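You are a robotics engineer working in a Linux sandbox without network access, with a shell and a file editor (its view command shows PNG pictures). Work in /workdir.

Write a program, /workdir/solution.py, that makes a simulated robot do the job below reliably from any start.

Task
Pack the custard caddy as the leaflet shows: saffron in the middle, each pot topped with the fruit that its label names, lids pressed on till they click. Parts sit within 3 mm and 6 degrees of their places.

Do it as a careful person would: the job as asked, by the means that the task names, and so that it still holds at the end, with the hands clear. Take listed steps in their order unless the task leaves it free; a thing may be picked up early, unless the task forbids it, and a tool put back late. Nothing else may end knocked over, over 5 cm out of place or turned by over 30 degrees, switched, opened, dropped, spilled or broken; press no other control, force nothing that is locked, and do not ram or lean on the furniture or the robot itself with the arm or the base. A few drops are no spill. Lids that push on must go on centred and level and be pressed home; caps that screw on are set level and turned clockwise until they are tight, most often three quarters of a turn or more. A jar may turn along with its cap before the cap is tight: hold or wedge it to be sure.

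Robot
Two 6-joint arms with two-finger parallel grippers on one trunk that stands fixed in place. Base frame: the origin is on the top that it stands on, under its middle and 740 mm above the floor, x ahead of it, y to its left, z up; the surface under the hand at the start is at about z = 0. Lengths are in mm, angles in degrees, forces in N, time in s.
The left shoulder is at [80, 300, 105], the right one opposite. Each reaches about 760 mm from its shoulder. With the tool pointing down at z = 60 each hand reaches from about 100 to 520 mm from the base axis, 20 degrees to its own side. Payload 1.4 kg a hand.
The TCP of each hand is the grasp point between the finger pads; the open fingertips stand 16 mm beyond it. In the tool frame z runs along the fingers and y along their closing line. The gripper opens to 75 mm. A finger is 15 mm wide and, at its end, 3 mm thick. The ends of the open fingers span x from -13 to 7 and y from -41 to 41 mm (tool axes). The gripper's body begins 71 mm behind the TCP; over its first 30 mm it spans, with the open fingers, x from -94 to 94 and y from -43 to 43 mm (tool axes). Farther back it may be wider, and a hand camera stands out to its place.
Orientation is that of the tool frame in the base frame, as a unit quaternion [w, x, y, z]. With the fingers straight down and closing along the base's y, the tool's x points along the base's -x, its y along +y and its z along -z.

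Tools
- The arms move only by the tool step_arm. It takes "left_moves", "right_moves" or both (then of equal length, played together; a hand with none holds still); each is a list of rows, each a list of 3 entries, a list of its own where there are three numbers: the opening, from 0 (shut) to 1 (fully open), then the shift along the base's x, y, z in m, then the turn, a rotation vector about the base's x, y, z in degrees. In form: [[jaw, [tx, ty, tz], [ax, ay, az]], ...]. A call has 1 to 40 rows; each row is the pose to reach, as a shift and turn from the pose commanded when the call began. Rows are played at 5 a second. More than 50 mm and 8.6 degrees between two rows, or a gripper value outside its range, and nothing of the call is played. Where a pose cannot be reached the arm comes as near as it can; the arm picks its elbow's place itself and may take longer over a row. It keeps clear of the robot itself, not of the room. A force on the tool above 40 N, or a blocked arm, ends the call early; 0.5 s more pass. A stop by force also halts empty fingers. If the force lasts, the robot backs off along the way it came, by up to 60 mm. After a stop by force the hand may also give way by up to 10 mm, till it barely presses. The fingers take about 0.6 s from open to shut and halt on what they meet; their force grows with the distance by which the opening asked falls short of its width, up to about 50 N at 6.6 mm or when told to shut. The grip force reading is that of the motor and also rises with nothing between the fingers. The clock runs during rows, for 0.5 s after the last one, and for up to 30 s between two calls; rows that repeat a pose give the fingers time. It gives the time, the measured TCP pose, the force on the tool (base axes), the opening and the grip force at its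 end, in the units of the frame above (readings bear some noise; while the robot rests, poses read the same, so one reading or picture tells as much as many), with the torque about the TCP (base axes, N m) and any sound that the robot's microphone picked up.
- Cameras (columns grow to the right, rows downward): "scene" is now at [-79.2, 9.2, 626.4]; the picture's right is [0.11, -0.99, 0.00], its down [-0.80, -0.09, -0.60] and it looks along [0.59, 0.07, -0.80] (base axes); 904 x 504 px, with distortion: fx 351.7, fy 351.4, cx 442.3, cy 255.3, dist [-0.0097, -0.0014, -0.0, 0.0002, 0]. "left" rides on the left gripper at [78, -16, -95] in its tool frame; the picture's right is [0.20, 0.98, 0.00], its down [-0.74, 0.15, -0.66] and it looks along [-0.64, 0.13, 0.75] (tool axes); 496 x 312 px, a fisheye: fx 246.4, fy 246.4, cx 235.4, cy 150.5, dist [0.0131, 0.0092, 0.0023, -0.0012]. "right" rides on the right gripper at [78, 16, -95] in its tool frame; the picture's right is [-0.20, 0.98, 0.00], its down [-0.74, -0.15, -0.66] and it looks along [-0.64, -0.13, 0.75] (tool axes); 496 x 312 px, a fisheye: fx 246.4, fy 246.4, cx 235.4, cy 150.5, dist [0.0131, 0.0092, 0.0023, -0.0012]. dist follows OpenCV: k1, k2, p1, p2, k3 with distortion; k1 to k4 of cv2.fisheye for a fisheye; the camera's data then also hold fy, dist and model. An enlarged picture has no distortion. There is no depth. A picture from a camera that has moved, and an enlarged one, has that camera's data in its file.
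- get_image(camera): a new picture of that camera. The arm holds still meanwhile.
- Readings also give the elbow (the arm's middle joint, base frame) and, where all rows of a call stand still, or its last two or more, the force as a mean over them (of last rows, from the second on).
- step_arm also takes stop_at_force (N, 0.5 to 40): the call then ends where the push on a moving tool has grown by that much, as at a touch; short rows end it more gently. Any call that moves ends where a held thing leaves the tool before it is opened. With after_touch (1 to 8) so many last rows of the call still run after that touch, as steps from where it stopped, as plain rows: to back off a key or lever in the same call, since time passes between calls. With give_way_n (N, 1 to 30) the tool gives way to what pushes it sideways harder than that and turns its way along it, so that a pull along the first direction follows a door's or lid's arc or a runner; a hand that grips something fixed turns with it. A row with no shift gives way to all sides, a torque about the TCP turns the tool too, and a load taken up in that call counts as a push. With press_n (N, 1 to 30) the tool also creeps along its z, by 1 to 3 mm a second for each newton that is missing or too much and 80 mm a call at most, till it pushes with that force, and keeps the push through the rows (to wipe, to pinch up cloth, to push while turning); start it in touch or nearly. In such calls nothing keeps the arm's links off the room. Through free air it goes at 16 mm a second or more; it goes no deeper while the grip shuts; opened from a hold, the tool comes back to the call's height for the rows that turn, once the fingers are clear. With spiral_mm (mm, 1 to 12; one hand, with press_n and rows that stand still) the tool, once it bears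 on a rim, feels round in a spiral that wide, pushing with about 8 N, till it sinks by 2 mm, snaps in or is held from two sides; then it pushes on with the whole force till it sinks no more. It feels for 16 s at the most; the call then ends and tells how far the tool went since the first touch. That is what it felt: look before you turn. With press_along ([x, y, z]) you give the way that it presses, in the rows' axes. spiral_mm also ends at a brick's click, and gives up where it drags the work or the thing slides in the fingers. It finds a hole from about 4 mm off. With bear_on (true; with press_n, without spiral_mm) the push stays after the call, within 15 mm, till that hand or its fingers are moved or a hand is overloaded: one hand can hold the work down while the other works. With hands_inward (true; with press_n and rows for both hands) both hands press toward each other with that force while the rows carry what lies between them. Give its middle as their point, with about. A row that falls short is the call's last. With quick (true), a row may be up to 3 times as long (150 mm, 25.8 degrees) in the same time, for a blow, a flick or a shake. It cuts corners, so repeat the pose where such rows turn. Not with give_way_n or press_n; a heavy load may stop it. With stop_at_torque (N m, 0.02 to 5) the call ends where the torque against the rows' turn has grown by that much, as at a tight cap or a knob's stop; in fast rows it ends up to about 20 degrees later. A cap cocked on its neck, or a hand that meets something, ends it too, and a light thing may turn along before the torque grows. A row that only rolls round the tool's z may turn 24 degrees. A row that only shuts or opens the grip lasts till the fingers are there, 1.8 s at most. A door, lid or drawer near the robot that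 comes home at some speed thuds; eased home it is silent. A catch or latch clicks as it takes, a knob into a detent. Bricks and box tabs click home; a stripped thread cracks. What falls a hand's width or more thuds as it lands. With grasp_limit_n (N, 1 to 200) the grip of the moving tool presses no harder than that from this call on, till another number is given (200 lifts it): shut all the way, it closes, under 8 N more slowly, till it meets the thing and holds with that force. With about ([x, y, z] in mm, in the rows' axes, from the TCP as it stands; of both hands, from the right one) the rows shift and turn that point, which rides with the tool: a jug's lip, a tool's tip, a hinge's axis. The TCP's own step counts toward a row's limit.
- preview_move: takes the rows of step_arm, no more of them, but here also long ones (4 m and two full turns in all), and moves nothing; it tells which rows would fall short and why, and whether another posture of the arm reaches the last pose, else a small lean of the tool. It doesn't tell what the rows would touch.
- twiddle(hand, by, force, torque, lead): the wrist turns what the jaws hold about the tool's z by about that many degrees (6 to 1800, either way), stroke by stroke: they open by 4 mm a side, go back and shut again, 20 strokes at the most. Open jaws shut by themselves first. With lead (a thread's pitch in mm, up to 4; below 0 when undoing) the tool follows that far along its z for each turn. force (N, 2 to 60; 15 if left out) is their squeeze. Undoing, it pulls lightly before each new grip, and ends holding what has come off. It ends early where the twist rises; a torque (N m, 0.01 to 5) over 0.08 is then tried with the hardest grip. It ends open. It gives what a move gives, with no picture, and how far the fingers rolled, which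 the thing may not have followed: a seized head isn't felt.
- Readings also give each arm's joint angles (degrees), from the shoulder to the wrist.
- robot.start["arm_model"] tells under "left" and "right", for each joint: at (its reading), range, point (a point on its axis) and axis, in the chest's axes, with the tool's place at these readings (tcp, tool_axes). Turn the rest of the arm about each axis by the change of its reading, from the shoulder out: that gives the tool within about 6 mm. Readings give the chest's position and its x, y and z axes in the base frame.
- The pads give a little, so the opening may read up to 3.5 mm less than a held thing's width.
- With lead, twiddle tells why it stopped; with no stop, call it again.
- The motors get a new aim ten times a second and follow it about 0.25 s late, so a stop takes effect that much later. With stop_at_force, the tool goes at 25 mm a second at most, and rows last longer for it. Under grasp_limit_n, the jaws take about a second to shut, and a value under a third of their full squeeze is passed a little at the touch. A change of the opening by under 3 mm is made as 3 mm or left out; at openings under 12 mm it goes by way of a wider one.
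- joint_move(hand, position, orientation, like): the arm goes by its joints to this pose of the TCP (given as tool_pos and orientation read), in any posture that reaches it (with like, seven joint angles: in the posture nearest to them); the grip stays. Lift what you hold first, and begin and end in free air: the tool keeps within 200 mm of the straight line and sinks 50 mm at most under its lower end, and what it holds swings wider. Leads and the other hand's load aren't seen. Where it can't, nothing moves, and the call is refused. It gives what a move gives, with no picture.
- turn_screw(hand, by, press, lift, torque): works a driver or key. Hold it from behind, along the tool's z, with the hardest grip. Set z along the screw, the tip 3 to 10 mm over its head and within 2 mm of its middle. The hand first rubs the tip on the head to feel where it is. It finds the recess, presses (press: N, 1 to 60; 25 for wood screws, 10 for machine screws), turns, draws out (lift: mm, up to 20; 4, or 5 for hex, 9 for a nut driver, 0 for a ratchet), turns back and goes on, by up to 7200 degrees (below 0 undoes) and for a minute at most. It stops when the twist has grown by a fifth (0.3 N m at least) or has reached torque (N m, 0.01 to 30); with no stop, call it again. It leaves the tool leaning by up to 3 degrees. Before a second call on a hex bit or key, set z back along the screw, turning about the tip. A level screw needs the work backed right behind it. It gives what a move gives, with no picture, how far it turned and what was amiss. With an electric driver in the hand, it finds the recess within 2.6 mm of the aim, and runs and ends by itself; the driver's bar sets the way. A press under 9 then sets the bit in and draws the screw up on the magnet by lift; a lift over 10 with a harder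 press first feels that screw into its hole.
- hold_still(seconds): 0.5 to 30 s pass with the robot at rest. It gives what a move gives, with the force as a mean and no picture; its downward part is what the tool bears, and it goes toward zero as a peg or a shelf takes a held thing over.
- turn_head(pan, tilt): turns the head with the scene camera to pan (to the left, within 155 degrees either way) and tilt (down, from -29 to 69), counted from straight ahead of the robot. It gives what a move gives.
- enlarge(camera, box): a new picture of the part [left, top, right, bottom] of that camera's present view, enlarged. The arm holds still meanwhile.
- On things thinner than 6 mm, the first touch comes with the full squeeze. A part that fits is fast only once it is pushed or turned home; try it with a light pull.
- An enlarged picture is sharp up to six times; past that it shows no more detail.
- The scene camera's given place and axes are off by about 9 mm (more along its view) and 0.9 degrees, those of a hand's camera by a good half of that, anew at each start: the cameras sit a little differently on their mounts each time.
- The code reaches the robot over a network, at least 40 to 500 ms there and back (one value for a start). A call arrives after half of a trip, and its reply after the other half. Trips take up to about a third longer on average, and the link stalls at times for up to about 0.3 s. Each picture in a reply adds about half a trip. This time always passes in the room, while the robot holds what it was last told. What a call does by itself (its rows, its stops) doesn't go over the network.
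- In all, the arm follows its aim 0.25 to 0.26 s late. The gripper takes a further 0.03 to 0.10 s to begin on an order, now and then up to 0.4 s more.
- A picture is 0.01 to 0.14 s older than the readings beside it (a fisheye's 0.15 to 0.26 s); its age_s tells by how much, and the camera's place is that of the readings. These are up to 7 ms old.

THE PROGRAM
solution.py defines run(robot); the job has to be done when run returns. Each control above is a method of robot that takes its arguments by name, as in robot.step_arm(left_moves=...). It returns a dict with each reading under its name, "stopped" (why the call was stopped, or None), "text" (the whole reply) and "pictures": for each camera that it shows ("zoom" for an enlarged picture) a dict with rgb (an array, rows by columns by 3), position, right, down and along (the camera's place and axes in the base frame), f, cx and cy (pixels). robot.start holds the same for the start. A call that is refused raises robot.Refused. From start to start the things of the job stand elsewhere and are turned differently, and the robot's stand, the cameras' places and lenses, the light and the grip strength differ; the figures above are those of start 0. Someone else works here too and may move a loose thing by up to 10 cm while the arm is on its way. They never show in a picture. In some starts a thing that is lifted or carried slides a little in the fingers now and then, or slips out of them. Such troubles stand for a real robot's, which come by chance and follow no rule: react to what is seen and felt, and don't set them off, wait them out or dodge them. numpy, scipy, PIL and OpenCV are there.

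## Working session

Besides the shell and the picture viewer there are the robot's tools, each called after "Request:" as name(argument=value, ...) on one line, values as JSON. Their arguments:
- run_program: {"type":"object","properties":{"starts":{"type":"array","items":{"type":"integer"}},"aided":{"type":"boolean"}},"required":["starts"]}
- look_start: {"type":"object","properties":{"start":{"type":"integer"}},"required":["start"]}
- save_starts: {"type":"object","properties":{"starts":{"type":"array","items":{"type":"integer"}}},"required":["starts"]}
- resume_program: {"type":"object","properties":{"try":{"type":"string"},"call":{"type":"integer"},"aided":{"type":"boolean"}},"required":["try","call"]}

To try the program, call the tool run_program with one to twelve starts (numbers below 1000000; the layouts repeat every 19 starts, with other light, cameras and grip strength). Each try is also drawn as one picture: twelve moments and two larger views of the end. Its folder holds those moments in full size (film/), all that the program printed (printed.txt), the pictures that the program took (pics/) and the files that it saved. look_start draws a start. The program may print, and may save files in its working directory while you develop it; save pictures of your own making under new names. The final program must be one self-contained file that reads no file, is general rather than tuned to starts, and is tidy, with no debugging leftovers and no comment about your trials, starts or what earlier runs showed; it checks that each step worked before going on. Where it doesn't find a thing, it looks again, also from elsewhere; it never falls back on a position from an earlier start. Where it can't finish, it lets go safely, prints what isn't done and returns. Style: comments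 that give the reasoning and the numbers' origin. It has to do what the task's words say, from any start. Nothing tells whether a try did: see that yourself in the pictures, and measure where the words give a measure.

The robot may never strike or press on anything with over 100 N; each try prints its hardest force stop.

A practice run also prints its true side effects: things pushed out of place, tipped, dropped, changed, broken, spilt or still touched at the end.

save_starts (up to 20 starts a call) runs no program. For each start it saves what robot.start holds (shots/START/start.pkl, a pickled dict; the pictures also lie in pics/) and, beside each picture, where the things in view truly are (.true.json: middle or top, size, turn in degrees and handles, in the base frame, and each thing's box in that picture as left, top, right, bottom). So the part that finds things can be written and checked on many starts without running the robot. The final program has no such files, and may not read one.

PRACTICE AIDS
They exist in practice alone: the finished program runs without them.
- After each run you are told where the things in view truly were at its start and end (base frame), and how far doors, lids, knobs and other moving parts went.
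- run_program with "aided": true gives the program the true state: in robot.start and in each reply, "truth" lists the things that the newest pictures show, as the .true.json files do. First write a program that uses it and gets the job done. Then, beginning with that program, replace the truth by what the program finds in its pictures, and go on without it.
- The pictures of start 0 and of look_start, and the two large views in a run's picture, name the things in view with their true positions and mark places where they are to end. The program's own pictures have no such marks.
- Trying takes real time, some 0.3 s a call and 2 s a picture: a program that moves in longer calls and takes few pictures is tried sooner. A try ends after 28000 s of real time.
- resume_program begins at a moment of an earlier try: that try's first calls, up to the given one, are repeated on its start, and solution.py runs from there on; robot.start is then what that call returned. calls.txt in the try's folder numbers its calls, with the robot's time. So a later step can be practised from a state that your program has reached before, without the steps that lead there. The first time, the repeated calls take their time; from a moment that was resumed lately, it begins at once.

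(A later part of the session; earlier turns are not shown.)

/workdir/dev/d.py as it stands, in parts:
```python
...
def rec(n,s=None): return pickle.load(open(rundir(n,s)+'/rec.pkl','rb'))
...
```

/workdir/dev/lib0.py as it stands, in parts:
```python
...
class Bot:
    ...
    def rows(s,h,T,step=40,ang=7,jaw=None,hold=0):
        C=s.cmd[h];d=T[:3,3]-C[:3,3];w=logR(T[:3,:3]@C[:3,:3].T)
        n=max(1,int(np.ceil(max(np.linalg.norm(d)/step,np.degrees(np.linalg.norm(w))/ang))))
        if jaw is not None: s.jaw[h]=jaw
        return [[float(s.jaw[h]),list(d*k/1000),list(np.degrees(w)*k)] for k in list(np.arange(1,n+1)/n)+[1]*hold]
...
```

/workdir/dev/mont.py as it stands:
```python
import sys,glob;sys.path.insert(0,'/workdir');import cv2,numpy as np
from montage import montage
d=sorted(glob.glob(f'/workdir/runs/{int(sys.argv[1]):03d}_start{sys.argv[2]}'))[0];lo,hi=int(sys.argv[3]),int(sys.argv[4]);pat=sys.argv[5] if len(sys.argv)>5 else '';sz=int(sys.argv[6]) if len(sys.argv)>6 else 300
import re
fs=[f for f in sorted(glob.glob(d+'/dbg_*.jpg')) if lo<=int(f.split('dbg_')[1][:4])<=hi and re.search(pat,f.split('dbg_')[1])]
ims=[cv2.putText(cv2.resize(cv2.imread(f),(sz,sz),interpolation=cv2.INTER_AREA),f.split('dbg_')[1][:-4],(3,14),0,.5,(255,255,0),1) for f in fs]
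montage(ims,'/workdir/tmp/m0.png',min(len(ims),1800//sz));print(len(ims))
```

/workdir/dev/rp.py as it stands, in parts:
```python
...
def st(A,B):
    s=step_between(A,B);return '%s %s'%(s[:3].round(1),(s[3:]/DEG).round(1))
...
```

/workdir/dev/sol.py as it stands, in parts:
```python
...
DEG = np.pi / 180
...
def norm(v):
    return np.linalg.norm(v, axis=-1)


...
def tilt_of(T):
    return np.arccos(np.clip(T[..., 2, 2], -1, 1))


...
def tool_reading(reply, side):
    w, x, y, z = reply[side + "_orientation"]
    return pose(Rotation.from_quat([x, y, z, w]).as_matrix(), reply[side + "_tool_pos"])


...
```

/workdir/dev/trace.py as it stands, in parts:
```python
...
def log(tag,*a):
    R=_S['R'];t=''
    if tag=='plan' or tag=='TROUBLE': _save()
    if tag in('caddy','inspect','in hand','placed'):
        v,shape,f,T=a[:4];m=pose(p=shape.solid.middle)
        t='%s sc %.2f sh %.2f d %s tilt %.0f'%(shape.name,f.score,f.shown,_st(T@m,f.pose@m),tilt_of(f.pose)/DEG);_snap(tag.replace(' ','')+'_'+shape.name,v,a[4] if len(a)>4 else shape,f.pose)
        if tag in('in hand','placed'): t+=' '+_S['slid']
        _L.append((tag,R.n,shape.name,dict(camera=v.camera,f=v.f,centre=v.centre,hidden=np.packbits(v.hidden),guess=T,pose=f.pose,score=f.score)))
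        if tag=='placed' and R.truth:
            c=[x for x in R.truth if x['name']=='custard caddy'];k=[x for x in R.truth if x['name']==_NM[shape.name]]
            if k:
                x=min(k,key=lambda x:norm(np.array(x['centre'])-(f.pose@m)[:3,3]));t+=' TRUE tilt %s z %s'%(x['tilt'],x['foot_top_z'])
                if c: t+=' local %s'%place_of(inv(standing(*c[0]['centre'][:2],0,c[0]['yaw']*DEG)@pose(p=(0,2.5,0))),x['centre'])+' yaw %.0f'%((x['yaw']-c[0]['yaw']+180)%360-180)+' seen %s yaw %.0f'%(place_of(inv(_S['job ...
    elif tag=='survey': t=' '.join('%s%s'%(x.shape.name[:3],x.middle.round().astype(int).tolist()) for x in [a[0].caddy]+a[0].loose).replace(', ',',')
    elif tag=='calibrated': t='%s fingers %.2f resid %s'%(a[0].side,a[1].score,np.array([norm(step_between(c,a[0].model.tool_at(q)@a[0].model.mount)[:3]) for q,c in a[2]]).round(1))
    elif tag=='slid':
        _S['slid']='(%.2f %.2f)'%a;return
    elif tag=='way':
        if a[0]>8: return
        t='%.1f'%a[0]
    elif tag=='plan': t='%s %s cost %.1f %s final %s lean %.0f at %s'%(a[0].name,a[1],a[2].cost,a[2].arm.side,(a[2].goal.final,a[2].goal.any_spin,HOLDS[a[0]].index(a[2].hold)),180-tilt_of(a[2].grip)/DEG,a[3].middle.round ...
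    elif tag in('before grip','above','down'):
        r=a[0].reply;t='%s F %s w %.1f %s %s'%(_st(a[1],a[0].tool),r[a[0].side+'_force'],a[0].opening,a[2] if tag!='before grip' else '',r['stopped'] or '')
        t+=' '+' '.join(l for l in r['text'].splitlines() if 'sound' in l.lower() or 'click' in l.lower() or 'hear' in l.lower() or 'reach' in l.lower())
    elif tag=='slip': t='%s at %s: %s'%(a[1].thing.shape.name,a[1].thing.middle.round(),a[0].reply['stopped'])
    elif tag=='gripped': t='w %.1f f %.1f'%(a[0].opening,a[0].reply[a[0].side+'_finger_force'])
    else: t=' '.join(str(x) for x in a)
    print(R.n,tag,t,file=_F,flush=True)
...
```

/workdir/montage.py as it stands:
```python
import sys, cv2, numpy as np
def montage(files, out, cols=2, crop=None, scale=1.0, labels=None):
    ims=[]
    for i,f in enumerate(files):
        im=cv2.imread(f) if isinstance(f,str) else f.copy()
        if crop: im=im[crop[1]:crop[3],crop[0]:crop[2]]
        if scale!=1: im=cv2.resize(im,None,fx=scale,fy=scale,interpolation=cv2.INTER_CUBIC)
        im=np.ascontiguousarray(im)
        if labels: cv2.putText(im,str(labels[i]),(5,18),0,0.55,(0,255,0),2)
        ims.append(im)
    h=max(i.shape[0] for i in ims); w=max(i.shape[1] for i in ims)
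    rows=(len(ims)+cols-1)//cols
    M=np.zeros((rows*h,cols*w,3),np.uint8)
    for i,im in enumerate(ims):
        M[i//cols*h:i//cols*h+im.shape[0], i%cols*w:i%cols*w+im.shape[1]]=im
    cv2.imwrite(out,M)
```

```bash
cd /workdir/dev; cat > pr1.py <<'EOF'
from rp import *
def show(run,s,lo,hi,side):
    r=rec(run,s);T0=None
    for k in range(lo,hi+1):
        name,kw,q=r['log'][k-1]
        if name!='step_arm': continue
        T=tool_reading(q,side);T0=T if T0 is None else T0;rows=kw.get(side+'_moves')
        print(k,len(rows or []),'jaw %.1f'%(rows[-1][0]*75),np.round(np.array(rows[-1][1])*1000,1),'->',st(T0,T),'F',q.get(side+'_mean force',q[side+'_force']),'w',q[side+'_gripper_width'],q[side+'_finger_force'],q.get('heard',''),q['stopped'] or '')
    print('lean %.0f'%(180-tilt_of(T0)/DEG),T0[:3,3].round(),q[side+'_joint angles'])
if __name__=='__main__':
    a=sys.argv;show(int(a[1]),int(a[2]),int(a[3]),int(a[4]),a[5])
EOF
python3 pr1.py 25 8 299 303 right; python3 pr1.py 25 3 237 241 left; python3 pr1.py 25 0 511 523 right; python3 pr1.py 25 13 415 424 right;  python3 pr1.py 25 13 496 507 right; grep -E "^(51[0-9]) " ../runs/025_start0/trace.txt | cut -c1-150
```

```text
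299 3 jaw 0.0 [ 0.4 -0.5 -5.1] -> [0. 0. 0.] [0. 0. 0.] F [1.1, -0.8, 0.7] w 35.5 5.4  
300 3 jaw 0.0 [ 0.   0.  -8.3] -> [ 0.3 -0.6 -8.1] [-0.1 -0.1  0.1] F [4.3, 3.7, 1.4] w 35.5 5.4  
301 3 jaw 42.0 [0. 0. 0.] -> [-0.2 -0.6 -8.9] [-0.1 -0.1  0.1] F [0.54, 0.6, 0.77] w 37.4 0.1  
302 8 jaw 42.0 [ 1.7 -0.7 42.9] -> [-0.2 -2.7 25.6] [-0.7  0.4  0.1] F [0.4, 0.3, -2.5] w 37.4 0.0  
237 3 jaw 0.0 [-0.7  1.4 -3.7] -> [0. 0. 0.] [0. 0. 0.] F [1.3, -2.2, -0.3] w 35.5 5.3  
238 4 jaw 0.0 [ -0.5  -0.7 -12.3] -> [-0.4 -1.1 -8.8] [ 0.  -0.1 -0.1] F [-1.0, 0.6, -0.3] w 35.5 5.8  
239 3 jaw 42.0 [0. 0. 0.] -> [-0.2 -0.9 -9. ] [-0.  -0.1  0. ] F [-1.63, 1.17, 0.21] w 39.8 0.1  
240 8 jaw 42.0 [ 1.6  1.5 47.2] -> [ 0.7 -0.8 30.2] [0. 0. 0.] F [0.5, -0.2, -0.8] w 42.5 0.1  
511 3 jaw 0.0 [0.3 0.7 8.1] -> [0. 0. 0.] [0. 0. 0.] F [1.4, 3.4, 0.7] w 0.0 0.1  
512 3 jaw 0.0 [-2.5  0.1 -3. ] -> [-2.2 -0.9 -7.5] [0.1 0.6 0.7] F [1.4, 1.8, 0.7] w 0.0 0.0  
513 3 jaw 0.0 [0.3 0.3 3.9] -> [-1.9 -0.3 -3.4] [0.  0.2 0.7] F [1.2, 0.6, 0.6] w 0.0 0.0  
514 3 jaw 0.0 [-0.2 -0.5 -8.4] -> [-2.2 -0.4 -7.9] [0.3 0.1 0.3] F [0.3, 0.5, 1.1] w 0.0 0.1  
515 7 jaw 0.0 [-18.9 -17.9 -51.7] -> [ -2.5  -1.4 -10.1] [-0.2  0.   0.3] F [-0.68, -0.34, 11.77] w 0.0 0.0  
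516 4 jaw 0.0 [ -9.1  -8.6 -19.6] -> [ -3.1  -1.7 -11. ] [ 0.2 -0.3  0.4] F [0.64, -0.11, 17.27] w 0.0 0.2  
517 4 jaw 0.0 [ -7.7  -7.3 -14.8] -> [ -3.2  -1.9 -12.1] [-0.2  0.1  0.5] F [-0.86, -1.96, 20.16] w 0.0 0.0  
518 4 jaw 0.0 [ -6.   -5.7 -10.6] -> [ -4.9  -3.  -14.5] [-0.7  0.6  0.4] F [-1.72, -1.92, 23.0] w 0.0 0.1  
519 4 jaw 0.0 [ -6.2  -5.9 -10.1] -> [ -5.8  -2.7 -18.6] [-1.1  1.   0.5] F [-1.8, -1.96, 24.84] w 0.0 0.0  
520 4 jaw 0.0 [-6.4 -6.1 -9.7] -> [ -5.3  -3.3 -20.2] [-1.3  1.2  0.5] F [-2.16, -3.03, 27.86] w 0.0 0.1  
521 4 jaw 0.0 [-6.6 -6.2 -9.2] -> [ 1.   2.8 -7.2] [ 0.9 -0.9  0.4] F [-1.3, -0.69, 33.4] w 0.0 0.0  stopped in row 4 (right hand): the arm was blocked (hand on something outside); the commanded pose is now the measured one
522 9 jaw 0.0 [ 61.   57.9 125.7] -> [ 54.1  55.2 100.4] [ 17.7 -18.8   0.2] F [-2.81, -2.48, -2.41] w 0.0 0.0  
523 18 jaw 0.0 [-13.  -15.1 -21.1] -> [42.7 39.5 85.6] [  9.8 -10.8   0.4] F [-1.8, -1.8, -1.6] w 0.0 0.0  
lean 28 [425.  47. 123.] [43.7, 50.9, 0.0, 18.0, 68.6, 90.5, -1.4]
415 4 jaw 0.0 [-0.8 -0.6 16.5] -> [0. 0. 0.] [0. 0. 0.] F [1.1, 1.0, 0.0] w 0.0 40.2  
416 4 jaw 0.0 [ 0.6 -1.2 -9.9] -> [ -0.3  -1.5 -13.1] [-0.4  0.4 -0.1] F [1.3, 0.9, 0.7] w 0.0 39.8  
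417 3 jaw 0.0 [-0.2  0.8  3.4] -> [ -0.4  -0.9 -10.7] [-0.4  0.3  0. ] F [-0.3, 0.0, -1.1] w 0.0 39.8  
418 3 jaw 0.0 [-0.2 -0.4 -7.3] -> [ -0.6  -1.4 -13.6] [-0.5  0.1 -0.4] F [1.0, 1.5, 0.2] w 0.0 40.4  
419 7 jaw 0.0 [-18.1 -19.9 -52.9] -> [ -1.4  -2.1 -16.7] [-0.5  0.1 -0.5] F [-0.72, -1.02, 10.28] w 0.0 40.3  
420 4 jaw 0.0 [ -8.7  -9.6 -19.9] -> [ -1.1  -2.5 -17.8] [-0.8  0.3 -0.5] F [-0.38, -0.19, 16.32] w 0.0 40.0  
421 4 jaw 0.0 [ -7.4  -8.2 -15. ] -> [ -2.4  -3.1 -18.8] [-1.1  0.5 -0.4] F [-1.75, -1.89, 18.27] w 0.0 40.3  
422 4 jaw 0.0 [ -5.8  -6.4 -10.7] -> [ -3.4  -4.6 -22.3] [-1.5  0.8 -0.3] F [-0.98, -1.38, 21.83] w 0.0 39.9 snap 
423 9 jaw 0.0 [40.  44.2 98.5] -> [  0.5  -1.6 -15.1] [-0.3 -0.  -0.7] F [1.98, 2.11, 1.44] w 0.0 40.1  
424 10 jaw 0.0 [ 1.6 -1.6 52.1] -> [ 1.3 -3.3 41. ] [-0.1 -0.3 -0.7] F [-2.6, -2.0, -0.9] w 0.0 40.0  
lean 30 [393.  76. 136.] [48.7, 38.6, 0.0, 42.8, 68.5, 93.1, 4.5]
496 4 jaw 0.0 [ -0.2   0.7 -12.6] -> [0. 0. 0.] [0. 0. 0.] F [0.5, -0.6, 0.3] w 0.1 0.1  
497 3 jaw 0.0 [ 0.1 -0.6 -0.4] -> [ 0.9 -0.1 -3.2] [ 0.3 -0.3 -0.1] F [1.7, -0.6, 0.4] w 0.1 0.2  
498 7 jaw 0.0 [-15.9 -13.6 -38.2] -> [ 0.3 -1.  -5.3] [ 0.5 -0.3 -0. ] F [-0.59, -0.93, 10.75] w 0.1 0.0  
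499 4 jaw 0.0 [ -7.4  -6.4 -14.6] -> [-0.1 -1.1 -5.7] [ 0.4 -0.2  0.1] F [-0.66, -0.75, 15.35] w 0.1 0.0  
500 4 jaw 0.0 [ -6.3  -5.4 -11.1] -> [ 0.  -1.3 -6.5] [ 0.4 -0.1  0.2] F [-1.57, -1.39, 18.69] w 0.1 0.0  
501 4 jaw 0.0 [-4.9 -4.2 -8. ] -> [-1.4 -1.2 -7. ] [0.2 0.  0.3] F [-1.23, -1.01, 21.55] w 0.1 0.0  
502 4 jaw 0.0 [-5.  -4.3 -7.7] -> [ -2.7  -2.2 -10.4] [-0.1  0.4  0.3] F [-0.99, -0.88, 23.72] w 0.1 0.0  
503 4 jaw 0.0 [-5.1 -4.4 -7.4] -> [ -2.4  -2.5 -13.3] [-0.6  1.   0.2] F [-0.92, -0.57, 25.48] w 0.1 0.1  
504 4 jaw 0.0 [-5.2 -4.5 -7.1] -> [ -2.5  -3.  -13.7] [-0.6  1.1  0.2] F [-1.74, -1.28, 28.65] w 0.1 0.1  
505 4 jaw 0.0 [-5.4 -4.6 -6.8] -> [ -2.9  -2.8 -14.3] [-0.8  1.4  0.2] F [-2.39, -2.4, 30.21] w 0.1 0.0  
506 9 jaw 0.0 [ 55.2  47.3 101. ] -> [ 0.6 -1.1 -2.4] [ 0.9 -0.4  0.3] F [-1.94, -1.89, -1.81] w 0.1 0.1  
507 10 jaw 0.0 [ 1.5 -0.9 52.9] -> [ 1.8 -1.  52.9] [ 0.7 -0.4  0.3] F [-0.4, -1.0, -1.0] w 0.1 0.1  
lean 22 [382. -22. 123.] [40.4, 25.4, 0.0, 61.9, 70.2, 88.6, -3.7]
510 way 7.2
514 above [-0.8 -0.2  1.6] [ 0.2  0.  -0.1] F [0.3, 0.5, 1.1] w 0.0   Traceback (most recent call last):
  File "/workdir/dev/pr1.py", line 11, in <module>
    a=sys.argv;show(int(a[1]),int(a[2]),int(a[3]),int(a[4]),a[5])
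               ~~~~^^^^^^^^^^^^^^^^^^^^^^^^^^^^^^^^^^^^^^^^^^^^^^
  File "/workdir/dev/pr1.py", line 9, in show
    print('lean %.0f'%(180-tilt_of(T0)/DEG),T0[:3,3].round(),q[side+'_joint angles'])
                                                             ~^^^^^^^^^^^^^^^^^^^^^^
KeyError: 'right_joint angles'
Traceback (most recent call last):
  File "/workdir/dev/pr1.py", line 11, in <module>
    a=sys.argv;show(int(a[1]),int(a[2]),int(a[3]),int(a[4]),a[5])
               ~~~~^^^^^^^^^^^^^^^^^^^^^^^^^^^^^^^^^^^^^^^^^^^^^^
  File "/workdir/dev/pr1.py", line 9, in show
    print('lean %.0f'%(180-tilt_of(T0)/DEG),T0[:3,3].round(),q[side+'_joint angles'])
                                                             ~^^^^^^^^^^^^^^^^^^^^^^
KeyError: 'left_joint angles'
```

```bash
cd /workdir/dev; cat > pr2.py <<'EOF'
from rp import *
a=sys.argv;r=rec(int(a[1]),int(a[2]));last=None
for k,(name,kw,q) in enumerate(r['log'],1):
    if q.get('heard'): print(k,'heard',q['heard'])
    if int(a[3])<=k<=int(a[4]) and q.get('truth'):
        t=[(x['name'].split()[-1],x['centre'],x['tilt'],x['yaw'],x['foot_top_z']) for x in q['truth'] if norm(np.array(x['centre'][:2])-[float(a[5]),float(a[6])])<15]
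        if t!=last and t: print(k,str(t).replace('.0',''));last=t
EOF
python3 pr2.py 25 13 380 560 382 -20;  python3 pr2.py 25 0 500 600 422 53; grep -E "placed (apple|banana|straw|grape|pot|tin)" ../runs/025_start{0,13}/trace.txt | cut -d: -f2- | sed 's/  */ /g' | cut -c1-200
```

```text
380 [('pot', [380, -21, 38], 0, -47, [11, 64]), ('slice', [383, -22, 63], 0, 53, [55, 71])]
422 heard snap
460 heard snap
474 [('pot', [380, -21, 38], 0, -47, [11, 64]), ('slice', [383, -22, 63], 0, 53, [55, 71]), ('lid', [385, -21, 119], 0, 134, [97, 140])]
477 [('pot', [380, -21, 38], 0, -47, [11, 64]), ('slice', [383, -22, 63], 0, 53, [55, 71]), ('lid', [381, -20, 90], 0, 134, [68, 112])]
480 [('pot', [380, -21, 38], 0, -47, [11, 64]), ('slice', [383, -22, 63], 0, 53, [55, 71]), ('lid', [381, -19, 87], 0, 134, [66, 109])]
481 [('pot', [380, -21, 38], 0, -47, [11, 64]), ('slice', [383, -22, 63], 0, 53, [55, 71]), ('lid', [379, -21, 88], 0, 134, [66, 110])]
482 [('pot', [380, -21, 38], 0, -47, [11, 64]), ('slice', [383, -22, 63], 0, 53, [55, 71]), ('lid', [381, -19, 89], 0, 134, [67, 110])]
483 [('pot', [380, -21, 38], 0, -47, [11, 64]), ('slice', [383, -22, 63], 0, 53, [55, 71]), ('lid', [381, -19, 90], 0, 134, [68, 111])]
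484 [('pot', [380, -21, 38], 0, -47, [11, 64]), ('slice', [383, -22, 63], 0, 53, [55, 71]), ('lid', [380, -21, 86], 0, 134, [64, 107])]
485 [('pot', [380, -21, 38], 0, -47, [11, 64]), ('slice', [383, -22, 63], 0, 53, [55, 71]), ('lid', [380, -21, 87], 0, 134, [65, 108])]
486 [('pot', [380, -21, 38], 0, -47, [11, 64]), ('slice', [383, -22, 63], 0, 53, [55, 71]), ('lid', [381, -19, 90], 0, 134, [69, 112])]
487 [('pot', [380, -21, 38], 0, -47, [11, 64]), ('slice', [383, -22, 63], 0, 53, [55, 71]), ('lid', [381, -19, 90], 0, 134, [68, 111])]
488 [('pot', [380, -21, 38], 0, -47, [11, 64]), ('slice', [383, -22, 63], 0, 53, [55, 71]), ('lid', [380, -21, 88], 0, 134, [66, 109])]
489 [('pot', [380, -21, 38], 0, -46, [11, 64]), ('slice', [382, -22, 63], 0, 53, [55, 71]), ('lid', [380, -21, 80], 0, 134, [58, 101])]
490 heard snap
498 [('pot', [380, -21, 37], 0, -46, [11, 64]), ('slice', [382, -22, 63], 0, 53, [55, 71]), ('lid', [380, -21, 80], 0, 134, [58, 101])]
504 [('pot', [381, -21, 37], 0, -46, [11, 64]), ('slice', [382, -22, 63], 0, 53, [55, 71]), ('lid', [380, -21, 80], 0, 134, [58, 101])]
505 [('pot', [381, -21, 37], 0, -46, [11, 64]), ('slice', [382, -22, 63], 0, 53, [55, 71]), ('lid', [380, -20, 80], 0, 134, [58, 101])]
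506 [('pot', [381, -21, 38], 0, -46, [11, 64]), ('slice', [382, -22, 63], 0, 53, [55, 71]), ('lid', [380, -21, 80], 0, 134, [58, 101])]
512 [('pot', [381, -21, 37], 0, -46, [11, 64]), ('slice', [382, -22, 63], 0, 53, [55, 71]), ('lid', [380, -20, 80], 0, 134, [58, 101])]
513 [('pot', [381, -21, 37], 0, -46, [11, 64]), ('slice', [383, -22, 63], 0, 53, [55, 71]), ('lid', [380, -20, 80], 0, 134, [58, 101])]
515 [('pot', [381, -21, 37], 0, -46, [11, 64]), ('slice', [383, -21, 63], 0, 53, [55, 71]), ('lid', [380, -20, 80], 0, 134, [58, 101])]
516 [('pot', [381, -21, 37], 0, -46, [11, 64]), ('slice', [383, -21, 63], 0, 53, [55, 71]), ('lid', [381, -20, 80], 0, 134, [58, 101])]
517 [('pot', [381, -20, 37], 0, -46, [11, 64]), ('slice', [383, -21, 63], 0, 53, [55, 71]), ('lid', [381, -20, 80], 0, 134, [58, 101])]
520 [('pot', [381, -20, 38], 0, -46, [11, 64]), ('slice', [383, -21, 63], 0, 53, [55, 71]), ('lid', [381, -20, 80], 0, 134, [58, 101])]
532 [('pot', [378, -22, 72], 1, -46, [45, 99]), ('slice', [380, -23, 98], 1, 53, [89, 106]), ('lid', [378, -22, 114], 1, 134, [92, 137])]
534 [('pot', [380, -23, 75], 0, -81, [48, 102]), ('slice', [381, -25, 101], 0, 18, [92, 109]), ('lid', [380, -23, 117], 0, 99, [96, 139])]
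537 [('pot', [381, -22, 47], 0, -81, [20, 74]), ('slice', [382, -23, 73], 0, 18, [64, 81]), ('lid', [381, -21, 89], 0, 99, [68, 111])]
540 [('pot', [381, -22, 45], 0, -81, [19, 72]), ('slice', [382, -23, 71], 0, 18, [63, 79]), ('lid', [381, -21, 88], 0, 99, [66, 109])]
541 [('pot', [381, -21, 45], 0, -81, [19, 72]), ('slice', [382, -23, 71], 0, 18, [63, 79]), ('lid', [381, -21, 88], 0, 99, [66, 109])]
542 [('pot', [381, -21, 38], 0, -81, [11, 64]), ('slice', [382, -23, 63], 0, 18, [55, 71]), ('lid', [381, -21, 80], 0, 99, [58, 102])]
543 [('pot', [381, -21, 38], 0, -81, [11, 64]), ('slice', [382, -23, 63], 0, 18, [55, 71]), ('lid', [381, -21, 80], 0, 99, [58, 101])]
552 [('pot', [381, -21, 37], 0, -81, [11, 64]), ('slice', [382, -23, 63], 0, 18, [55, 71]), ('lid', [381, -21, 80], 0, 99, [58, 101])]
559 [('pot', [381, -21, 38], 0, -81, [11, 64]), ('slice', [382, -23, 63], 0, 18, [55, 71]), ('lid', [381, -21, 80], 0, 99, [58, 101])]
500 [('pot', [421, 54, 38], 0, 56, [11, 64]), ('piece', [422, 55, 66], 0, -98, [55, 77]), ('lid', [421, 56, 89], 1, 161, [67, 111])]
503 [('pot', [421, 54, 38], 0, 56, [11, 64]), ('piece', [422, 55, 66], 0, -98, [55, 77]), ('lid', [423, 55, 88], 0, 161, [66, 109])]
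504 [('pot', [421, 54, 38], 0, 56, [11, 64]), ('piece', [422, 55, 66], 0, -98, [55, 77]), ('lid', [422, 54, 87], 0, 161, [65, 109])]
505 [('pot', [421, 54, 38], 0, 56, [11, 64]), ('piece', [422, 55, 66], 0, -98, [55, 77]), ('lid', [422, 54, 80], 0, 161, [58, 101])]
506 [('pot', [421, 54, 38], 0, 56, [11, 64]), ('piece', [422, 55, 66], 0, -98, [55, 77]), ('lid', [421, 54, 80], 0, 161, [58, 101])]
510 heard snap
510 [('pot', [421, 54, 38], 0, 56, [11, 64]), ('piece', [422, 56, 66], 0, -98, [55, 77]), ('lid', [422, 53, 80], 0, 161, [58, 101])]
515 [('pot', [421, 54, 37], 0, 56, [11, 64]), ('piece', [422, 56, 66], 0, -98, [55, 77]), ('lid', [422, 54, 80], 0, 161, [58, 101])]
518 [('pot', [422, 54, 37], 0, 56, [11, 64]), ('piece', [423, 56, 66], 0, -98, [55, 77]), ('lid', [422, 54, 80], 0, 161, [58, 101])]
521 [('pot', [422, 54, 38], 0, 56, [11, 64]), ('piece', [423, 56, 66], 0, -98, [55, 77]), ('lid', [422, 54, 80], 0, 161, [58, 101])]
531 [('pot', [422, 54, 37], 0, 56, [11, 64]), ('piece', [423, 56, 66], 0, -98, [55, 77]), ('lid', [422, 54, 80], 0, 161, [58, 101])]
533 [('pot', [422, 54, 37], 0, 56, [11, 64]), ('piece', [423, 57, 66], 0, -98, [55, 77]), ('lid', [422, 54, 80], 0, 161, [58, 101])]
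534 [('pot', [422, 54, 37], 0, 56, [11, 64]), ('piece', [423, 57, 66], 0, -98, [55, 77]), ('lid', [423, 54, 80], 0, 161, [58, 101])]
536 [('pot', [422, 55, 37], 0, 56, [11, 64]), ('piece', [423, 57, 66], 0, -98, [55, 77]), ('lid', [423, 55, 80], 0, 161, [58, 101])]
537 [('pot', [422, 55, 38], 0, 56, [11, 64]), ('piece', [423, 57, 66], 0, -98, [55, 77]), ('lid', [423, 55, 80], 0, 161, [58, 101])]
550 [('pot', [422, 55, 76], 0, 56, [50, 103]), ('piece', [423, 57, 105], 0, -98, [94, 116]), ('lid', [422, 55, 119], 0, 161, [97, 140])]
552 [('pot', [424, 54, 77], 1, 1, [50, 104]), ('piece', [426, 54, 105], 1, -153, [94, 117]), ('lid', [424, 54, 119], 1, 105, [97, 141])]
554 [('pot', [424, 54, 77], 1, 1, [50, 104]), ('piece', [426, 55, 105], 1, -153, [94, 117]), ('lid', [424, 54, 119], 1, 105, [97, 141])]
555 [('pot', [421, 54, 44], 1, 1, [17, 71]), ('piece', [424, 55, 73], 1, -153, [61, 84]), ('lid', [422, 54, 86], 1, 105, [64, 108])]
556 [('pot', [421, 54, 44], 1, 1, [17, 71]), ('piece', [424, 55, 72], 1, -153, [61, 84]), ('lid', [422, 54, 86], 1, 105, [64, 108])]
558 [('pot', [421, 54, 45], 0, 1, [18, 72]), ('piece', [423, 54, 74], 0, -153, [62, 85]), ('lid', [421, 54, 87], 0, 105, [66, 109])]
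559 [('pot', [421, 54, 46], 0, 1, [20, 73]), ('piece', [423, 54, 75], 0, -153, [64, 86]), ('lid', [421, 54, 89], 0, 105, [67, 110])]
560 [('pot', [421, 53, 51], 0, 1, [24, 77]), ('piece', [424, 54, 79], 0, -153, [68, 90]), ('lid', [421, 53, 93], 0, 106, [71, 115])]
561 [('pot', [421, 53, 49], 1, 1, [22, 76]), ('piece', [424, 53, 77], 1, -153, [66, 88]), ('lid', [422, 53, 91], 1, 105, [69, 113])]
562 [('pot', [421, 53, 38], 1, 1, [11, 65]), ('piece', [424, 53, 67], 1, -153, [56, 78]), ('lid', [422, 52, 81], 1, 105, [59, 103])]
563 [('pot', [421, 54, 38], 0, 0, [11, 64]), ('piece', [423, 54, 66], 0, -153, [55, 77]), ('lid', [421, 53, 80], 0, 105, [58, 101])]
572 [('pot', [421, 54, 37], 0, 0, [11, 64]), ('piece', [423, 54, 66], 0, -153, [55, 77]), ('lid', [421, 53, 80], 0, 105, [58, 101])]
576 [('pot', [421, 54, 37], 0, 1, [11, 64]), ('piece', [423, 54, 66], 0, -153, [55, 77]), ('lid', [421, 53, 80], 0, 105, [58, 101])]
579 [('pot', [421, 53, 38], 0, 1, [11, 64]), ('piece', [424, 54, 66], 0, -153, [55, 77]), ('lid', [421, 53, 80], 0, 105, [58, 101])]
586 [('pot', [421, 53, 37], 0, 1, [11, 64]), ('piece', [424, 54, 66], 0, -153, [55, 77]), ('lid', [421, 53, 80], 0, 105, [58, 101])]
591 [('pot', [421, 53, 37], 0, 1, [11, 64]), ('piece', [424, 54, 66], 0, -153, [55, 77]), ('lid', [422, 53, 80], 0, 105, [58, 101])]
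594 [('pot', [421, 53, 38], 0, 1, [11, 64]), ('piece', [424, 54, 66], 0, -153, [55, 77]), ('lid', [422, 53, 80], 0, 105, [58, 101])]
80 placed tin sc 0.52 sh 1.00 d [0.3 0.6 0.4] [-0.6 0.7 0. ] tilt 1 (0.52 0.51) TRUE tilt 0 z [11.0, 50.0] local [-0.4 0.5 31. ] yaw 151 seen [-0.6 0.2 30.8] yaw 55
120 placed pot sc 0.54 sh 1.00 d [-0. 0.3 -0.4] [ 0.4 -0.2 0. ] tilt 0 (0.54 0.54) TRUE tilt 0 z [11.0, 64.0] local [49.3 48.9 38. ] yaw 143 seen [49.8 49.9 37.3] yaw 55
143 placed pot sc 0.55 sh 1.00 d [-0.3 -0.7 -0.1] [-0.1 -0.3 0. ] tilt 0 (0.55 0.52) TRUE tilt 0 z [11.0, 64.0] local [-48.7 49.2 38. ] yaw 154 seen [-49.3 49.8 37.6] yaw 65
165 placed pot sc 0.51 sh 1.00 d [-0.1 0.2 -0.4] [-0.2 -0. 0. ] tilt 0 (0.51 0.48) TRUE tilt 0 z [11.0, 64.0] local [ 49.2 -51.1 38. ] yaw -86 seen [ 49.8 -50.2 37.3] yaw 40
190 placed pot sc 0.58 sh 1.00 d [-0.4 -0.5 0.2] [ 0.1 -0.1 0. ] tilt 0 (0.58 0.45) TRUE tilt 0 z [11.0, 64.0] local [-49.7 -50.9 38. ] yaw 32 seen [-49.4 -50.3 37.9] yaw 25
244 placed apple sc 0.80 sh 1.00 d [0.6 1.4 0.1] [0.3 0.8 0.5] tilt 1 (0.80 0.85) TRUE tilt 0 z [55.0, 77.0] local [-50.8 49.9 66. ] yaw 0 seen [-51.4 50.3 66. ] yaw 1
277 placed strawberry sc 0.73 sh 1.00 d [ 2.7 -1.1 -0. ] [ 0. 0. -1.1] tilt 0 (0.73 0.75) TRUE tilt 0 z [55.0, 84.0] local [-50.2 -47.9 69. ] yaw 93 seen [-49.2 -46.8 69.3] yaw 89
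302 placed strawberry sc 0.75 sh 1.00 d [ 0.2 -0.9 0. ] [ 0. 0. -1.3] tilt 0 (0.75 0.73) TRUE tilt 0 z [55.0, 84.0] local [-49.9 -49.9 69. ] yaw 93 seen [-49.1 -49.2 69.4] yaw 89
331 placed banana sc 0.72 sh 1.00 d [-2.8 -0.5 0.1] [ 1. 0.1 -0. ] tilt 1 (0.72 0.73) TRUE tilt 0 z [55.0, 71.0] local [50.7 46. 63. ] yaw -23 seen [50.9 47.3 63.2] yaw 170
373 placed banana sc 0.81 sh 1.00 d [-4.1 1.9 -0.1] [-0.1 0.1 -0. ] tilt 0 (0.81 0.81) TRUE tilt 0 z [55.0, 71.0] local [48.9 44.8 63. ] yaw 17 seen [48.8 45.7 63.1] yaw -150
411 placed banana sc 0.83 sh 1.00 d [-0.5 -4.2 0.3] [ 0.3 0.4 -0. ] tilt 1 (0.83 0.83) TRUE tilt 0 z [55.0, 71.0] local [54.3 49.6 63. ] yaw -51 seen [54.3 50.1 63.4] yaw 139
450 placed banana sc 0.81 sh 1.00 d [-0.5 -0.3 0.1] [0.3 0.2 0. ] tilt 0 (0.81 0.82) TRUE tilt 0 z [55.0, 71.0] local [50.3 49. 63. ] yaw -21 seen [50.3 49.5 63.2] yaw 170
480 placed grape sc 0.79 sh 1.00 d [-0.7 0.6 0.1] [ 0. 0. -2.9] tilt 0 (0.79 0.85) TRUE tilt 0 z [55.0, 77.0] local [ 48.3 -51.3 66. ] yaw 116 seen [ 49.5 -50.7 66.3] yaw -63
114 placed tin sc 0.45 sh 1.00 d [-0.2 -0.2 0.5] [ 0.8 -0.8 -0. ] tilt 1 (0.45 0.46) TRUE tilt 0 z [11.0, 50.0] local [ 0.7 0.6 31. ] yaw 98 seen [ 0.2 -0.2 30.9] yaw 70
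153 placed pot sc 0.55 sh 1.00 d [-0.3 -0.4 0. ] [ 0.2 -0.1 0. ] tilt 0 (0.55 0.52) TRUE tilt 0 z [11.0, 64.0] local [50.9 49.1 38. ] yaw 49 seen [50.5 49.7 37.7] yaw 5
179 placed pot sc 0.60 sh 1.00 d [-0.2 0.5 -0.4] [0.3 0.2 0. ] tilt 0 (0.60 0.60) TRUE tilt 0 z [11.0, 64.0] local [-49.7 49.6 38. ] yaw 160 seen [-50.4 49.8 37.3] yaw 65
205 placed pot sc 0.49 sh 1.00 d [ 0.1 0.6 -0.5] [-0.2 0.6 -0. ] tilt 1 (0.49 0.47) TRUE tilt 0 z [11.0, 64.0] local [ 49.2 -49.6 38. ] yaw 163 seen [ 49.5 -50. 37.2] yaw 45
232 placed pot sc 0.61 sh 1.00 d [-0.7 0.1 0.3] [-0.5 0.1 0. ] tilt 0 (0.61 0.53) TRUE tilt 0 z [11.0, 64.0] local [-49.3 -49.9 38. ] yaw 98 seen [-50.1 -50.8 38. ] yaw 120
283 placed apple sc 0.83 sh 1.00 d [1.2 1.2 0.1] [ 0.1 0.6 -0.2] tilt 1 (0.83 0.86) TRUE tilt 0 z [55.0, 77.0] local [-50.9 51.5 66. ] yaw 0 seen [-51.4 51.1 66. ] yaw 0
324 placed strawberry sc 0.82 sh 0.99 d [-0.9 -1.2 -0. ] [ 0. 0. -1.] tilt 0 (0.82 0.83) TRUE tilt 0 z [55.0, 84.0] local [-48.2 -50.8 69. ] yaw -141 seen [-48.7 -50.4 69.3] yaw 89
357 placed banana sc 0.77 sh 1.00 d [ 1.5 -1.1 0.2] [ 0.4 -0.2 0. ] tilt 0 (0.77 0.78) TRUE tilt 0 z [55.0, 71.0] local [51.6 52.2 63. ] yaw 149 seen [51. 51.6 63.3] yaw 55
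389 placed grape sc 0.85 sh 1.00 d [-0.4 -0.8 0. ] [0. 0. 6.1] tilt 0 (0.85 0.86) TRUE tilt 0 z [55.0, 77.0] local [ 51.3 -50.4 66. ] yaw 112 seen [ 50.8 -50.3 66.2] yaw 106
```

```bash
cd /workdir/dev; python3 pr1.py 25 13 486 491 right; python3 pr1.py 25 0 503 511 right;  python3 pr1.py 25 13 406 411 right 2>&1 | head -7; python3 - <<'EOF'
from rp import *
r=rec(25,13);print(r['log'][489][2]['text'][-400:])
r=rec(25,0)
for k in (505,506,507,508,509,510):
    name,kw,q=r['log'][k-1];print(k,name,q['t'],[np.round(np.array(x[1])*1000).tolist() for x in kw.get('right_moves',[])])
EOF
```

```text
486 3 jaw 0.0 [0.5 0.9 1.2] -> [0. 0. 0.] [0. 0. 0.] F [-2.6, -2.4, -1.7] w 59.1 7.0  
487 3 jaw 0.0 [-0.4 -0.8  1.3] -> [-0.3  0.5 -0.4] [ 0.1 -0.2  0.1] F [0.0, -0.3, 0.4] w 59.1 7.1  
488 3 jaw 0.0 [-0.3 -2.3 -2.3] -> [-1.3 -2.1 -2.4] [-0.2  0.2 -0.1] F [1.5, 1.5, 0.5] w 59.1 6.8  
489 4 jaw 0.0 [ -0.6   1.6 -12.3] -> [ -1.7  -0.7 -10.6] [-0.3  0.   0.1] F [1.3, 0.3, 2.0] w 59.1 6.8  
490 3 jaw 69.1 [0. 0. 0.] -> [ -2.2  -1.8 -12.2] [-0.3  0.   0.1] F [1.1, 1.1, 1.05] w 69.1 0.0 snap 
491 8 jaw 69.1 [ 1.  -1.  42.9] -> [-1.4 -2.7 30.1] [-0.1 -0.2  0. ] F [-0.2, -0.6, -0.3] w 69.1 0.1  
lean 15 [381. -23.  92.] [41.0, 30.2, 0.0, 66.2, 68.8, 90.2, -2.4]
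503 3 jaw 0.0 [ 2.6 -2.1 -1.5] -> [0. 0. 0.] [0. 0. 0.] F [0.6, 1.6, -0.7] w 58.8 5.4  
504 3 jaw 0.0 [-1.5  0.6  0.3] -> [-1.4 -0.1 -0.5] [ 0.2 -0.3  0.1] F [1.1, 1.2, 0.8] w 58.8 5.8  
505 4 jaw 0.0 [ -0.4  -0.3 -15.4] -> [-1.8 -0.7 -8.5] [ 0.3 -0.3 -0.2] F [-2.7, -1.6, 0.8] w 58.8 5.7  
506 3 jaw 69.0 [0. 0. 0.] -> [ -1.9  -0.4 -10. ] [ 0.1 -0.2 -0.1] F [-1.38, -1.26, 0.04] w 68.8 0.0  
507 8 jaw 69.0 [ 1.  -1.  40.2] -> [ 0.4  0.2 28.5] [ 0.  -0.2 -0.3] F [-1.4, -1.7, -1.4] w 68.8 0.0  
510 3 jaw 0.0 [0. 0. 0.] -> [ 0.9 -0.1 30.8] [ 0.1 -0.7 -0.3] F [-0.43, -0.41, 0.0] w 0.0 0.0 snap 
511 3 jaw 0.0 [0.3 0.7 8.1] -> [ 0.7  0.2 37.9] [-0.1 -0.   3. ] F [1.4, 3.4, 0.7] w 0.0 0.1  
lean 28 [424.  46.  85.] [43.7, 37.8, 0.0, 56.2, 58.2, 90.4, -0.8]
407 3 jaw 0.0 [ 0. -0. -8.] -> [0. 0. 0.] [0. 0. 0.] F [-3.9, -3.6, -2.4] w 58.3 6.0  
408 3 jaw 0.0 [-0.  -0.3  3.6] -> [ 0.6 -0.4  2.8] [ 0.2 -0.1  0.1] F [-0.8, -0.7, -0.9] w 58.3 6.8  
409 4 jaw 0.0 [-1.  -0.1 -8.6] -> [-0.2  0.3 -5.3] [-0.1  0.1 -0.4] F [1.0, 2.0, 0.4] w 58.3 6.1  
410 3 jaw 69.0 [0. 0. 0.] -> [-0.1 -0.1 -7.6] [-0.3  0.  -0.3] F [1.83, 2.03, 0.64] w 69.5 0.1  
411 8 jaw 69.0 [ 1.6 -1.8 38.4] -> [ 1.8 -1.7 35.7] [ 0.  -0.1 -0.5] F [-1.3, -1.3, -1.7] w 69.5 0.1  
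lean 22 [392.  77.  86.] [48.6, 46.6, 0.0, 39.9, 71.3, 91.1, 0.6]
1, 1.05]
right_wrist_torque: [-0.01, 0.02, 0.01]
right_gripper_width: 69.1
right_finger_force: 0.0
right_joint angles: [41.1, 30.0, 0.0, 76.0, 59.4, 90.2, -2.3]
right_elbow: [174.0, -200.1, 334.1]
right joints allow a turn about the tool's z of: [120.0, -120.0]
chest position: [0.0, -0.1, 105.0]
chest axes: [[1.0, 0.0, 0.0], [0.0, 1.0, 0.0], [0.0, 0.0, 1.0]]
head pan, tilt: [0.1, 56.0]
heard: snap
505 step_arm 782.7 [[-0.0, -0.0, -7.0], [-0.0, -0.0, -13.0], [-0.0, -0.0, -15.0], [-0.0, -0.0, -15.0]]
506 step_arm 784.1 [[0.0, 0.0, 0.0], [0.0, 0.0, 0.0], [0.0, 0.0, 0.0]]
507 step_arm 786.4 [[-0.0, -0.0, 4.0], [0.0, -0.0, 11.0], [0.0, -0.0, 17.0], [1.0, -1.0, 24.0], [1.0, -1.0, 30.0], [1.0, -1.0, 37.0], [1.0, -1.0, 40.0], [1.0, -1.0, 40.0]]Traceback (most recent call last):
  File "<stdin>", line 5, in <module>
KeyError: 't'
```

```bash
cd /workdir; awk '$1>=245 && $1<=450' runs/025_start0/trace.txt | grep -v " caddy " | sed 's/  */ /g' | cut -c1-135; python3 dev/mont.py 25 0 302 450 'banana' 257
```

```text
246 inspect strawberry sc 0.70 sh 1.00 d [0.3 0.4 0.6] [ -0. -0. -107.7] tilt 0
248 inspect strawberry sc 0.61 sh 1.00 d [ 0.2 -1.1 1.1] [ -0. -0. -125.3] tilt 0
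250 inspect strawberry sc 0.64 sh 1.00 d [ 0.6 -0.3 -2. ] [ -0. -0. -133.1] tilt 0
252 inspect strawberry sc 0.80 sh 1.00 d [-1.7 1. -0.8] [0. 0. 3.2] tilt 0
259 before grip [ 1.3 0.6 -0.5] [-0.1 0.2 0.1] F [0.1, 0.2, 0.3] w 49.5 
260 inspect strawberry sc 0.83 sh 1.00 d [0.8 1.2 1.4] [ 0. 0. -0.2] tilt 0
261 gripped w 28.8 f 6.2
263 in hand strawberry sc 0.74 sh 0.60 d [0.2 0.4 0.3] [ 0. -0. -0.4] tilt 0 (0.74 0.74)
266 in hand strawberry sc 0.76 sh 0.61 d [ 0.1 -0.3 0.3] [-0. 0. -0.3] tilt 1 (0.76 0.76)
269 in hand strawberry sc 0.77 sh 0.61 d [-0.2 -0.4 0.4] [0. 0. 0.2] tilt 0 (0.77 0.76)
270 above [-0.1 0.5 1.5] [-0.1 0. 0.6] F [0.3, -0.5, 0.6] w 28.8 
271 down [-0.7 3.4 -0.7] [-0. -0.1 -0.2] F [-0.5, -0.6, 0.2] w 28.8 
273 down [ 0.7 -0.4 -0.4] [0.1 0.1 0.2] F [-1.1, 0.8, -1.0] w 28.8 
277 placed strawberry sc 0.73 sh 1.00 d [ 2.7 -1.1 -0. ] [ 0. 0. -1.1] tilt 0 (0.73 0.75) TRUE tilt 0 z [55.0, 84.0] local [-50.2 -47.9
277 plan strawberry strawberry cost 10.2 left final (True, False, 2) lean 8 at [341. 70. 70.]
279 inspect strawberry sc 0.82 sh 1.00 d [-0.3 1. 0.1] [0. 0. 0.1] tilt 0
282 inspect strawberry sc 0.77 sh 1.00 d [ 0.4 -0.9 0.4] [-0. -0. 0.9] tilt 0
286 before grip [ 0.4 0.5 -1. ] [0.1 0.1 0.2] F [0.1, -0.6, -0.2] w 37.8 
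287 inspect strawberry sc 0.77 sh 1.00 d [-0.5 1.2 0.1] [ 0. 0. -1.8] tilt 0
288 gripped w 30.0 f 4.6
290 in hand strawberry sc 0.87 sh 0.66 d [0.6 0.7 0.1] [-0. 0. 2.] tilt 0 (0.87 0.89)
292 in hand strawberry sc 0.85 sh 0.67 d [0.6 0.8 0.1] [0. 0. 2.5] tilt 0 (0.85 0.87)
295 in hand strawberry sc 0.85 sh 0.67 d [0.6 0.8 0.1] [0. 0. 2.3] tilt 0 (0.85 0.88)
297 above [-0.5 0.4 1.2] [ 0.1 -0.2 -0. ] F [-1.0, 1.1, -0.4] w 30.0 
298 down [-0.6 -0. -1.2] [ 0.3 -0. -0. ] F [0.2, -0.4, 1.0] w 30.0 
298 down [-0.6 -0. -1.2] [ 0.3 -0. -0. ] F [0.2, -0.4, 1.0] w 30.0 
302 placed strawberry sc 0.75 sh 1.00 d [ 0.2 -0.9 0. ] [ 0. 0. -1.3] tilt 0 (0.75 0.73) TRUE tilt 0 z [55.0, 84.0] local [-49.9 -49.9 
302 plan banana banana cost 10.7 left final (True, True, 0) lean 15 at [255. 222. 14.]
304 inspect banana sc 0.90 sh 1.00 d [-1.3 1.3 1.3] [-0.2 -0.2 -0.1] tilt 34
306 inspect banana sc 0.82 sh 1.00 d [-0.3 -0.4 -0.9] [-1.2 -0.5 -0.8] tilt 35
308 before grip [ 0.1 -1. -2.7] [ 0.2 0.1 -0.2] F [-0.3, -0.3, 0.8] w 49.0 
309 inspect banana sc 0.70 sh 1.00 d [ 0.3 0.9 -0.5] [-0. 0.6 -0. ] tilt 34
310 gripped w 24.0 f 3.8
312 in hand banana sc 0.62 sh 0.66 d [ 0.4 -0.1 0.5] [0.4 1.1 0.3] tilt 33 (0.62 0.64)
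315 in hand banana sc 0.81 sh 0.64 d [0.3 0.6 0.2] [-1.1 1. 0. ] tilt 1 (0.81 0.82)
318 in hand banana sc 0.77 sh 0.64 d [0.4 0.2 0.1] [-2.6 0.7 -0. ] tilt 1 (0.77 0.73)
323 above [-0.3 -0.2 0.2] [ 0.1 -0.1 -0. ] F [0.6, -1.3, 0.3] w 24.0 
324 down [-0.7 0.8 -1.5] [0. 0.3 0.1] F [1.4, -2.0, 1.7] w 24.0 
327 down [-0.3 0.1 -1.4] [ 0.3 -0.1 -0. ] F [0.3, -0.6, 0.6] w 24.0 
331 placed banana sc 0.72 sh 1.00 d [-2.8 -0.5 0.1] [ 1. 0.1 -0. ] tilt 1 (0.72 0.73) TRUE tilt 0 z [55.0, 71.0] local [50.7 46. 63. ] 
331 plan banana banana cost 11.9 right final (True, True, 3) lean 30 at [418. -43. 63.]
334 inspect banana sc 0.81 sh 1.00 d [0.4 1. 0. ] [-0.7 -0.1 -0. ] tilt 0
337 inspect banana sc 0.82 sh 1.00 d [-0.1 -0.4 0.1] [-0.3 -0.2 -0. ] tilt 0
340 inspect banana sc 0.85 sh 1.00 d [0.3 0. 0.2] [-0.5 -0.1 0. ] tilt 1
343 inspect banana sc 0.82 sh 1.00 d [-1.4 -0.4 -0.1] [0.9 0.6 0. ] tilt 0
349 before grip [1.3 0.7 0.8] [ 0. -0.2 0.3] F [0.8, 1.1, 0.1] w 35.2 
350 inspect banana sc 0.76 sh 1.00 d [-0.4 0.4 -0.1] [-0.2 0.2 0. ] tilt 0
351 gripped w 26.0 f 1.3
353 in hand banana sc 0.79 sh 0.80 d [0.2 0.1 0.3] [0.2 0.3 0. ] tilt 1 (0.79 0.80)
355 in hand banana sc 0.74 sh 0.80 d [-0. 0.2 0.3] [ 0.2 0.2 -0. ] tilt 1 (0.74 0.74)
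358 in hand banana sc 0.71 sh 0.79 d [0. 0.2 0.3] [0.4 0.2 0. ] tilt 0 (0.71 0.72)
361 above [-0.7 0.3 -0.6] [-0.3 0. -0.2] F [-2.9, -1.1, -2.7] w 26.0 
362 down [-0. 0.2 -1.9] [ 0. 0.2 -0.1] F [-0.8, -0.1, 0.9] w 26.0 
369 down [-0.2 -0.1 0.4] [-0.1 -0.1 0.1] F [0.1, -0.2, -0.3] w 26.0 
373 placed banana sc 0.81 sh 1.00 d [-4.1 1.9 -0.1] [-0.1 0.1 -0. ] tilt 0 (0.81 0.81) TRUE tilt 0 z [55.0, 71.0] local [48.9 44.8 63. 
373 plan banana banana cost 13.3 left final (True, True, 4) lean 22 at [418. -41. 63.]
376 inspect banana sc 0.83 sh 1.00 d [-1. 0.5 0.1] [ 0.1 -0.1 0. ] tilt 0
379 inspect banana sc 0.80 sh 1.00 d [ 0.7 -0.7 0.2] [ 0.7 -0.2 -0. ] tilt 1
384 before grip [-1.1 0.9 -1.6] [0.3 0.4 0.2] F [1.2, -2.0, 0.5] w 34.2 
385 inspect banana sc 0.71 sh 0.99 d [0.3 0.5 0.4] [-0.2 0.3 0. ] tilt 0
386 gripped w 23.0 f 6.5
388 in hand banana sc 0.86 sh 0.69 d [ 0.2 -0.2 0.4] [0.4 0.4 0. ] tilt 1 (0.86 0.86)
390 in hand banana sc 0.90 sh 0.67 d [-0. -0.2 0.4] [ 0.6 -0.1 -0. ] tilt 0 (0.90 0.91)
393 in hand banana sc 0.89 sh 0.67 d [-0.1 -0.2 0.4] [ 0.9 0. -0. ] tilt 1 (0.89 0.88)
397 above [-0.1 -0.3 0.1] [-0. -0.3 0. ] F [-2.2, 1.9, -0.1] w 23.0 
398 down [-1.1 -0.1 -2.3] [ 0.1 0.3 -0.3] F [1.2, -0.5, 2.5] w 23.0 
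407 down [-0.4 -0.4 0.3] [0.1 0.2 0.3] F [-0.8, 0.5, 0.0] w 23.0 
411 placed banana sc 0.83 sh 1.00 d [-0.5 -4.2 0.3] [ 0.3 0.4 -0. ] tilt 1 (0.83 0.83) TRUE tilt 0 z [55.0, 71.0] local [54.3 49.6 63. 
411 plan banana banana cost 11.9 left final (True, True, 3) lean 30 at [422. -48. 63.]
413 inspect banana sc 0.75 sh 1.00 d [1.2 0.1 0.2] [-1.2 0.1 0. ] tilt 1
416 inspect banana sc 0.76 sh 1.00 d [-1.3 0.1 -0.1] [ 0.2 0.2 -0. ] tilt 1
425 before grip [1.2 1. 0.3] [ 0.1 -0. 0.2] F [4.9, -4.7, 3.0] w 37.0 
426 inspect banana sc 0.80 sh 1.00 d [0.5 0.1 0.2] [ 0.6 -0.4 -0. ] tilt 0
427 gripped w 24.8 f 3.8
429 in hand banana sc 0.81 sh 0.69 d [-0. 0.1 0.1] [ 0.7 -0.3 0. ] tilt 0 (0.81 0.80)
431 in hand banana sc 0.81 sh 0.69 d [-0.1 0.1 0.1] [ 0.6 0. -0. ] tilt 0 (0.81 0.80)
434 in hand banana sc 0.74 sh 0.69 d [-0.1 -0.1 0.2] [ 0.3 0.2 -0. ] tilt 1 (0.74 0.74)
436 above [-0.4 -0.4 -0. ] [ 0.1 -0.3 0.3] F [-1.5, 1.4, 0.2] w 25.0 
437 down [-0.6 1. -2.7] [ 0.2 -0.2 -0.1] F [1.4, -1.0, 2.4] w 25.0 
446 down [ 0.8 -0. -0.6] [-0.1 0.3 -0.1] F [-0.2, -1.5, -0.5] w 25.0 
450 placed banana sc 0.81 sh 1.00 d [-0.5 -0.3 0.1] [0.3 0.2 0. ] tilt 0 (0.81 0.82) TRUE tilt 0 z [55.0, 71.0] local [50.3 49. 63. ] y
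450 plan grape grape cost 9.8 right final (True, True, 0) lean 22 at [ 508. -254. 17.]
30
```

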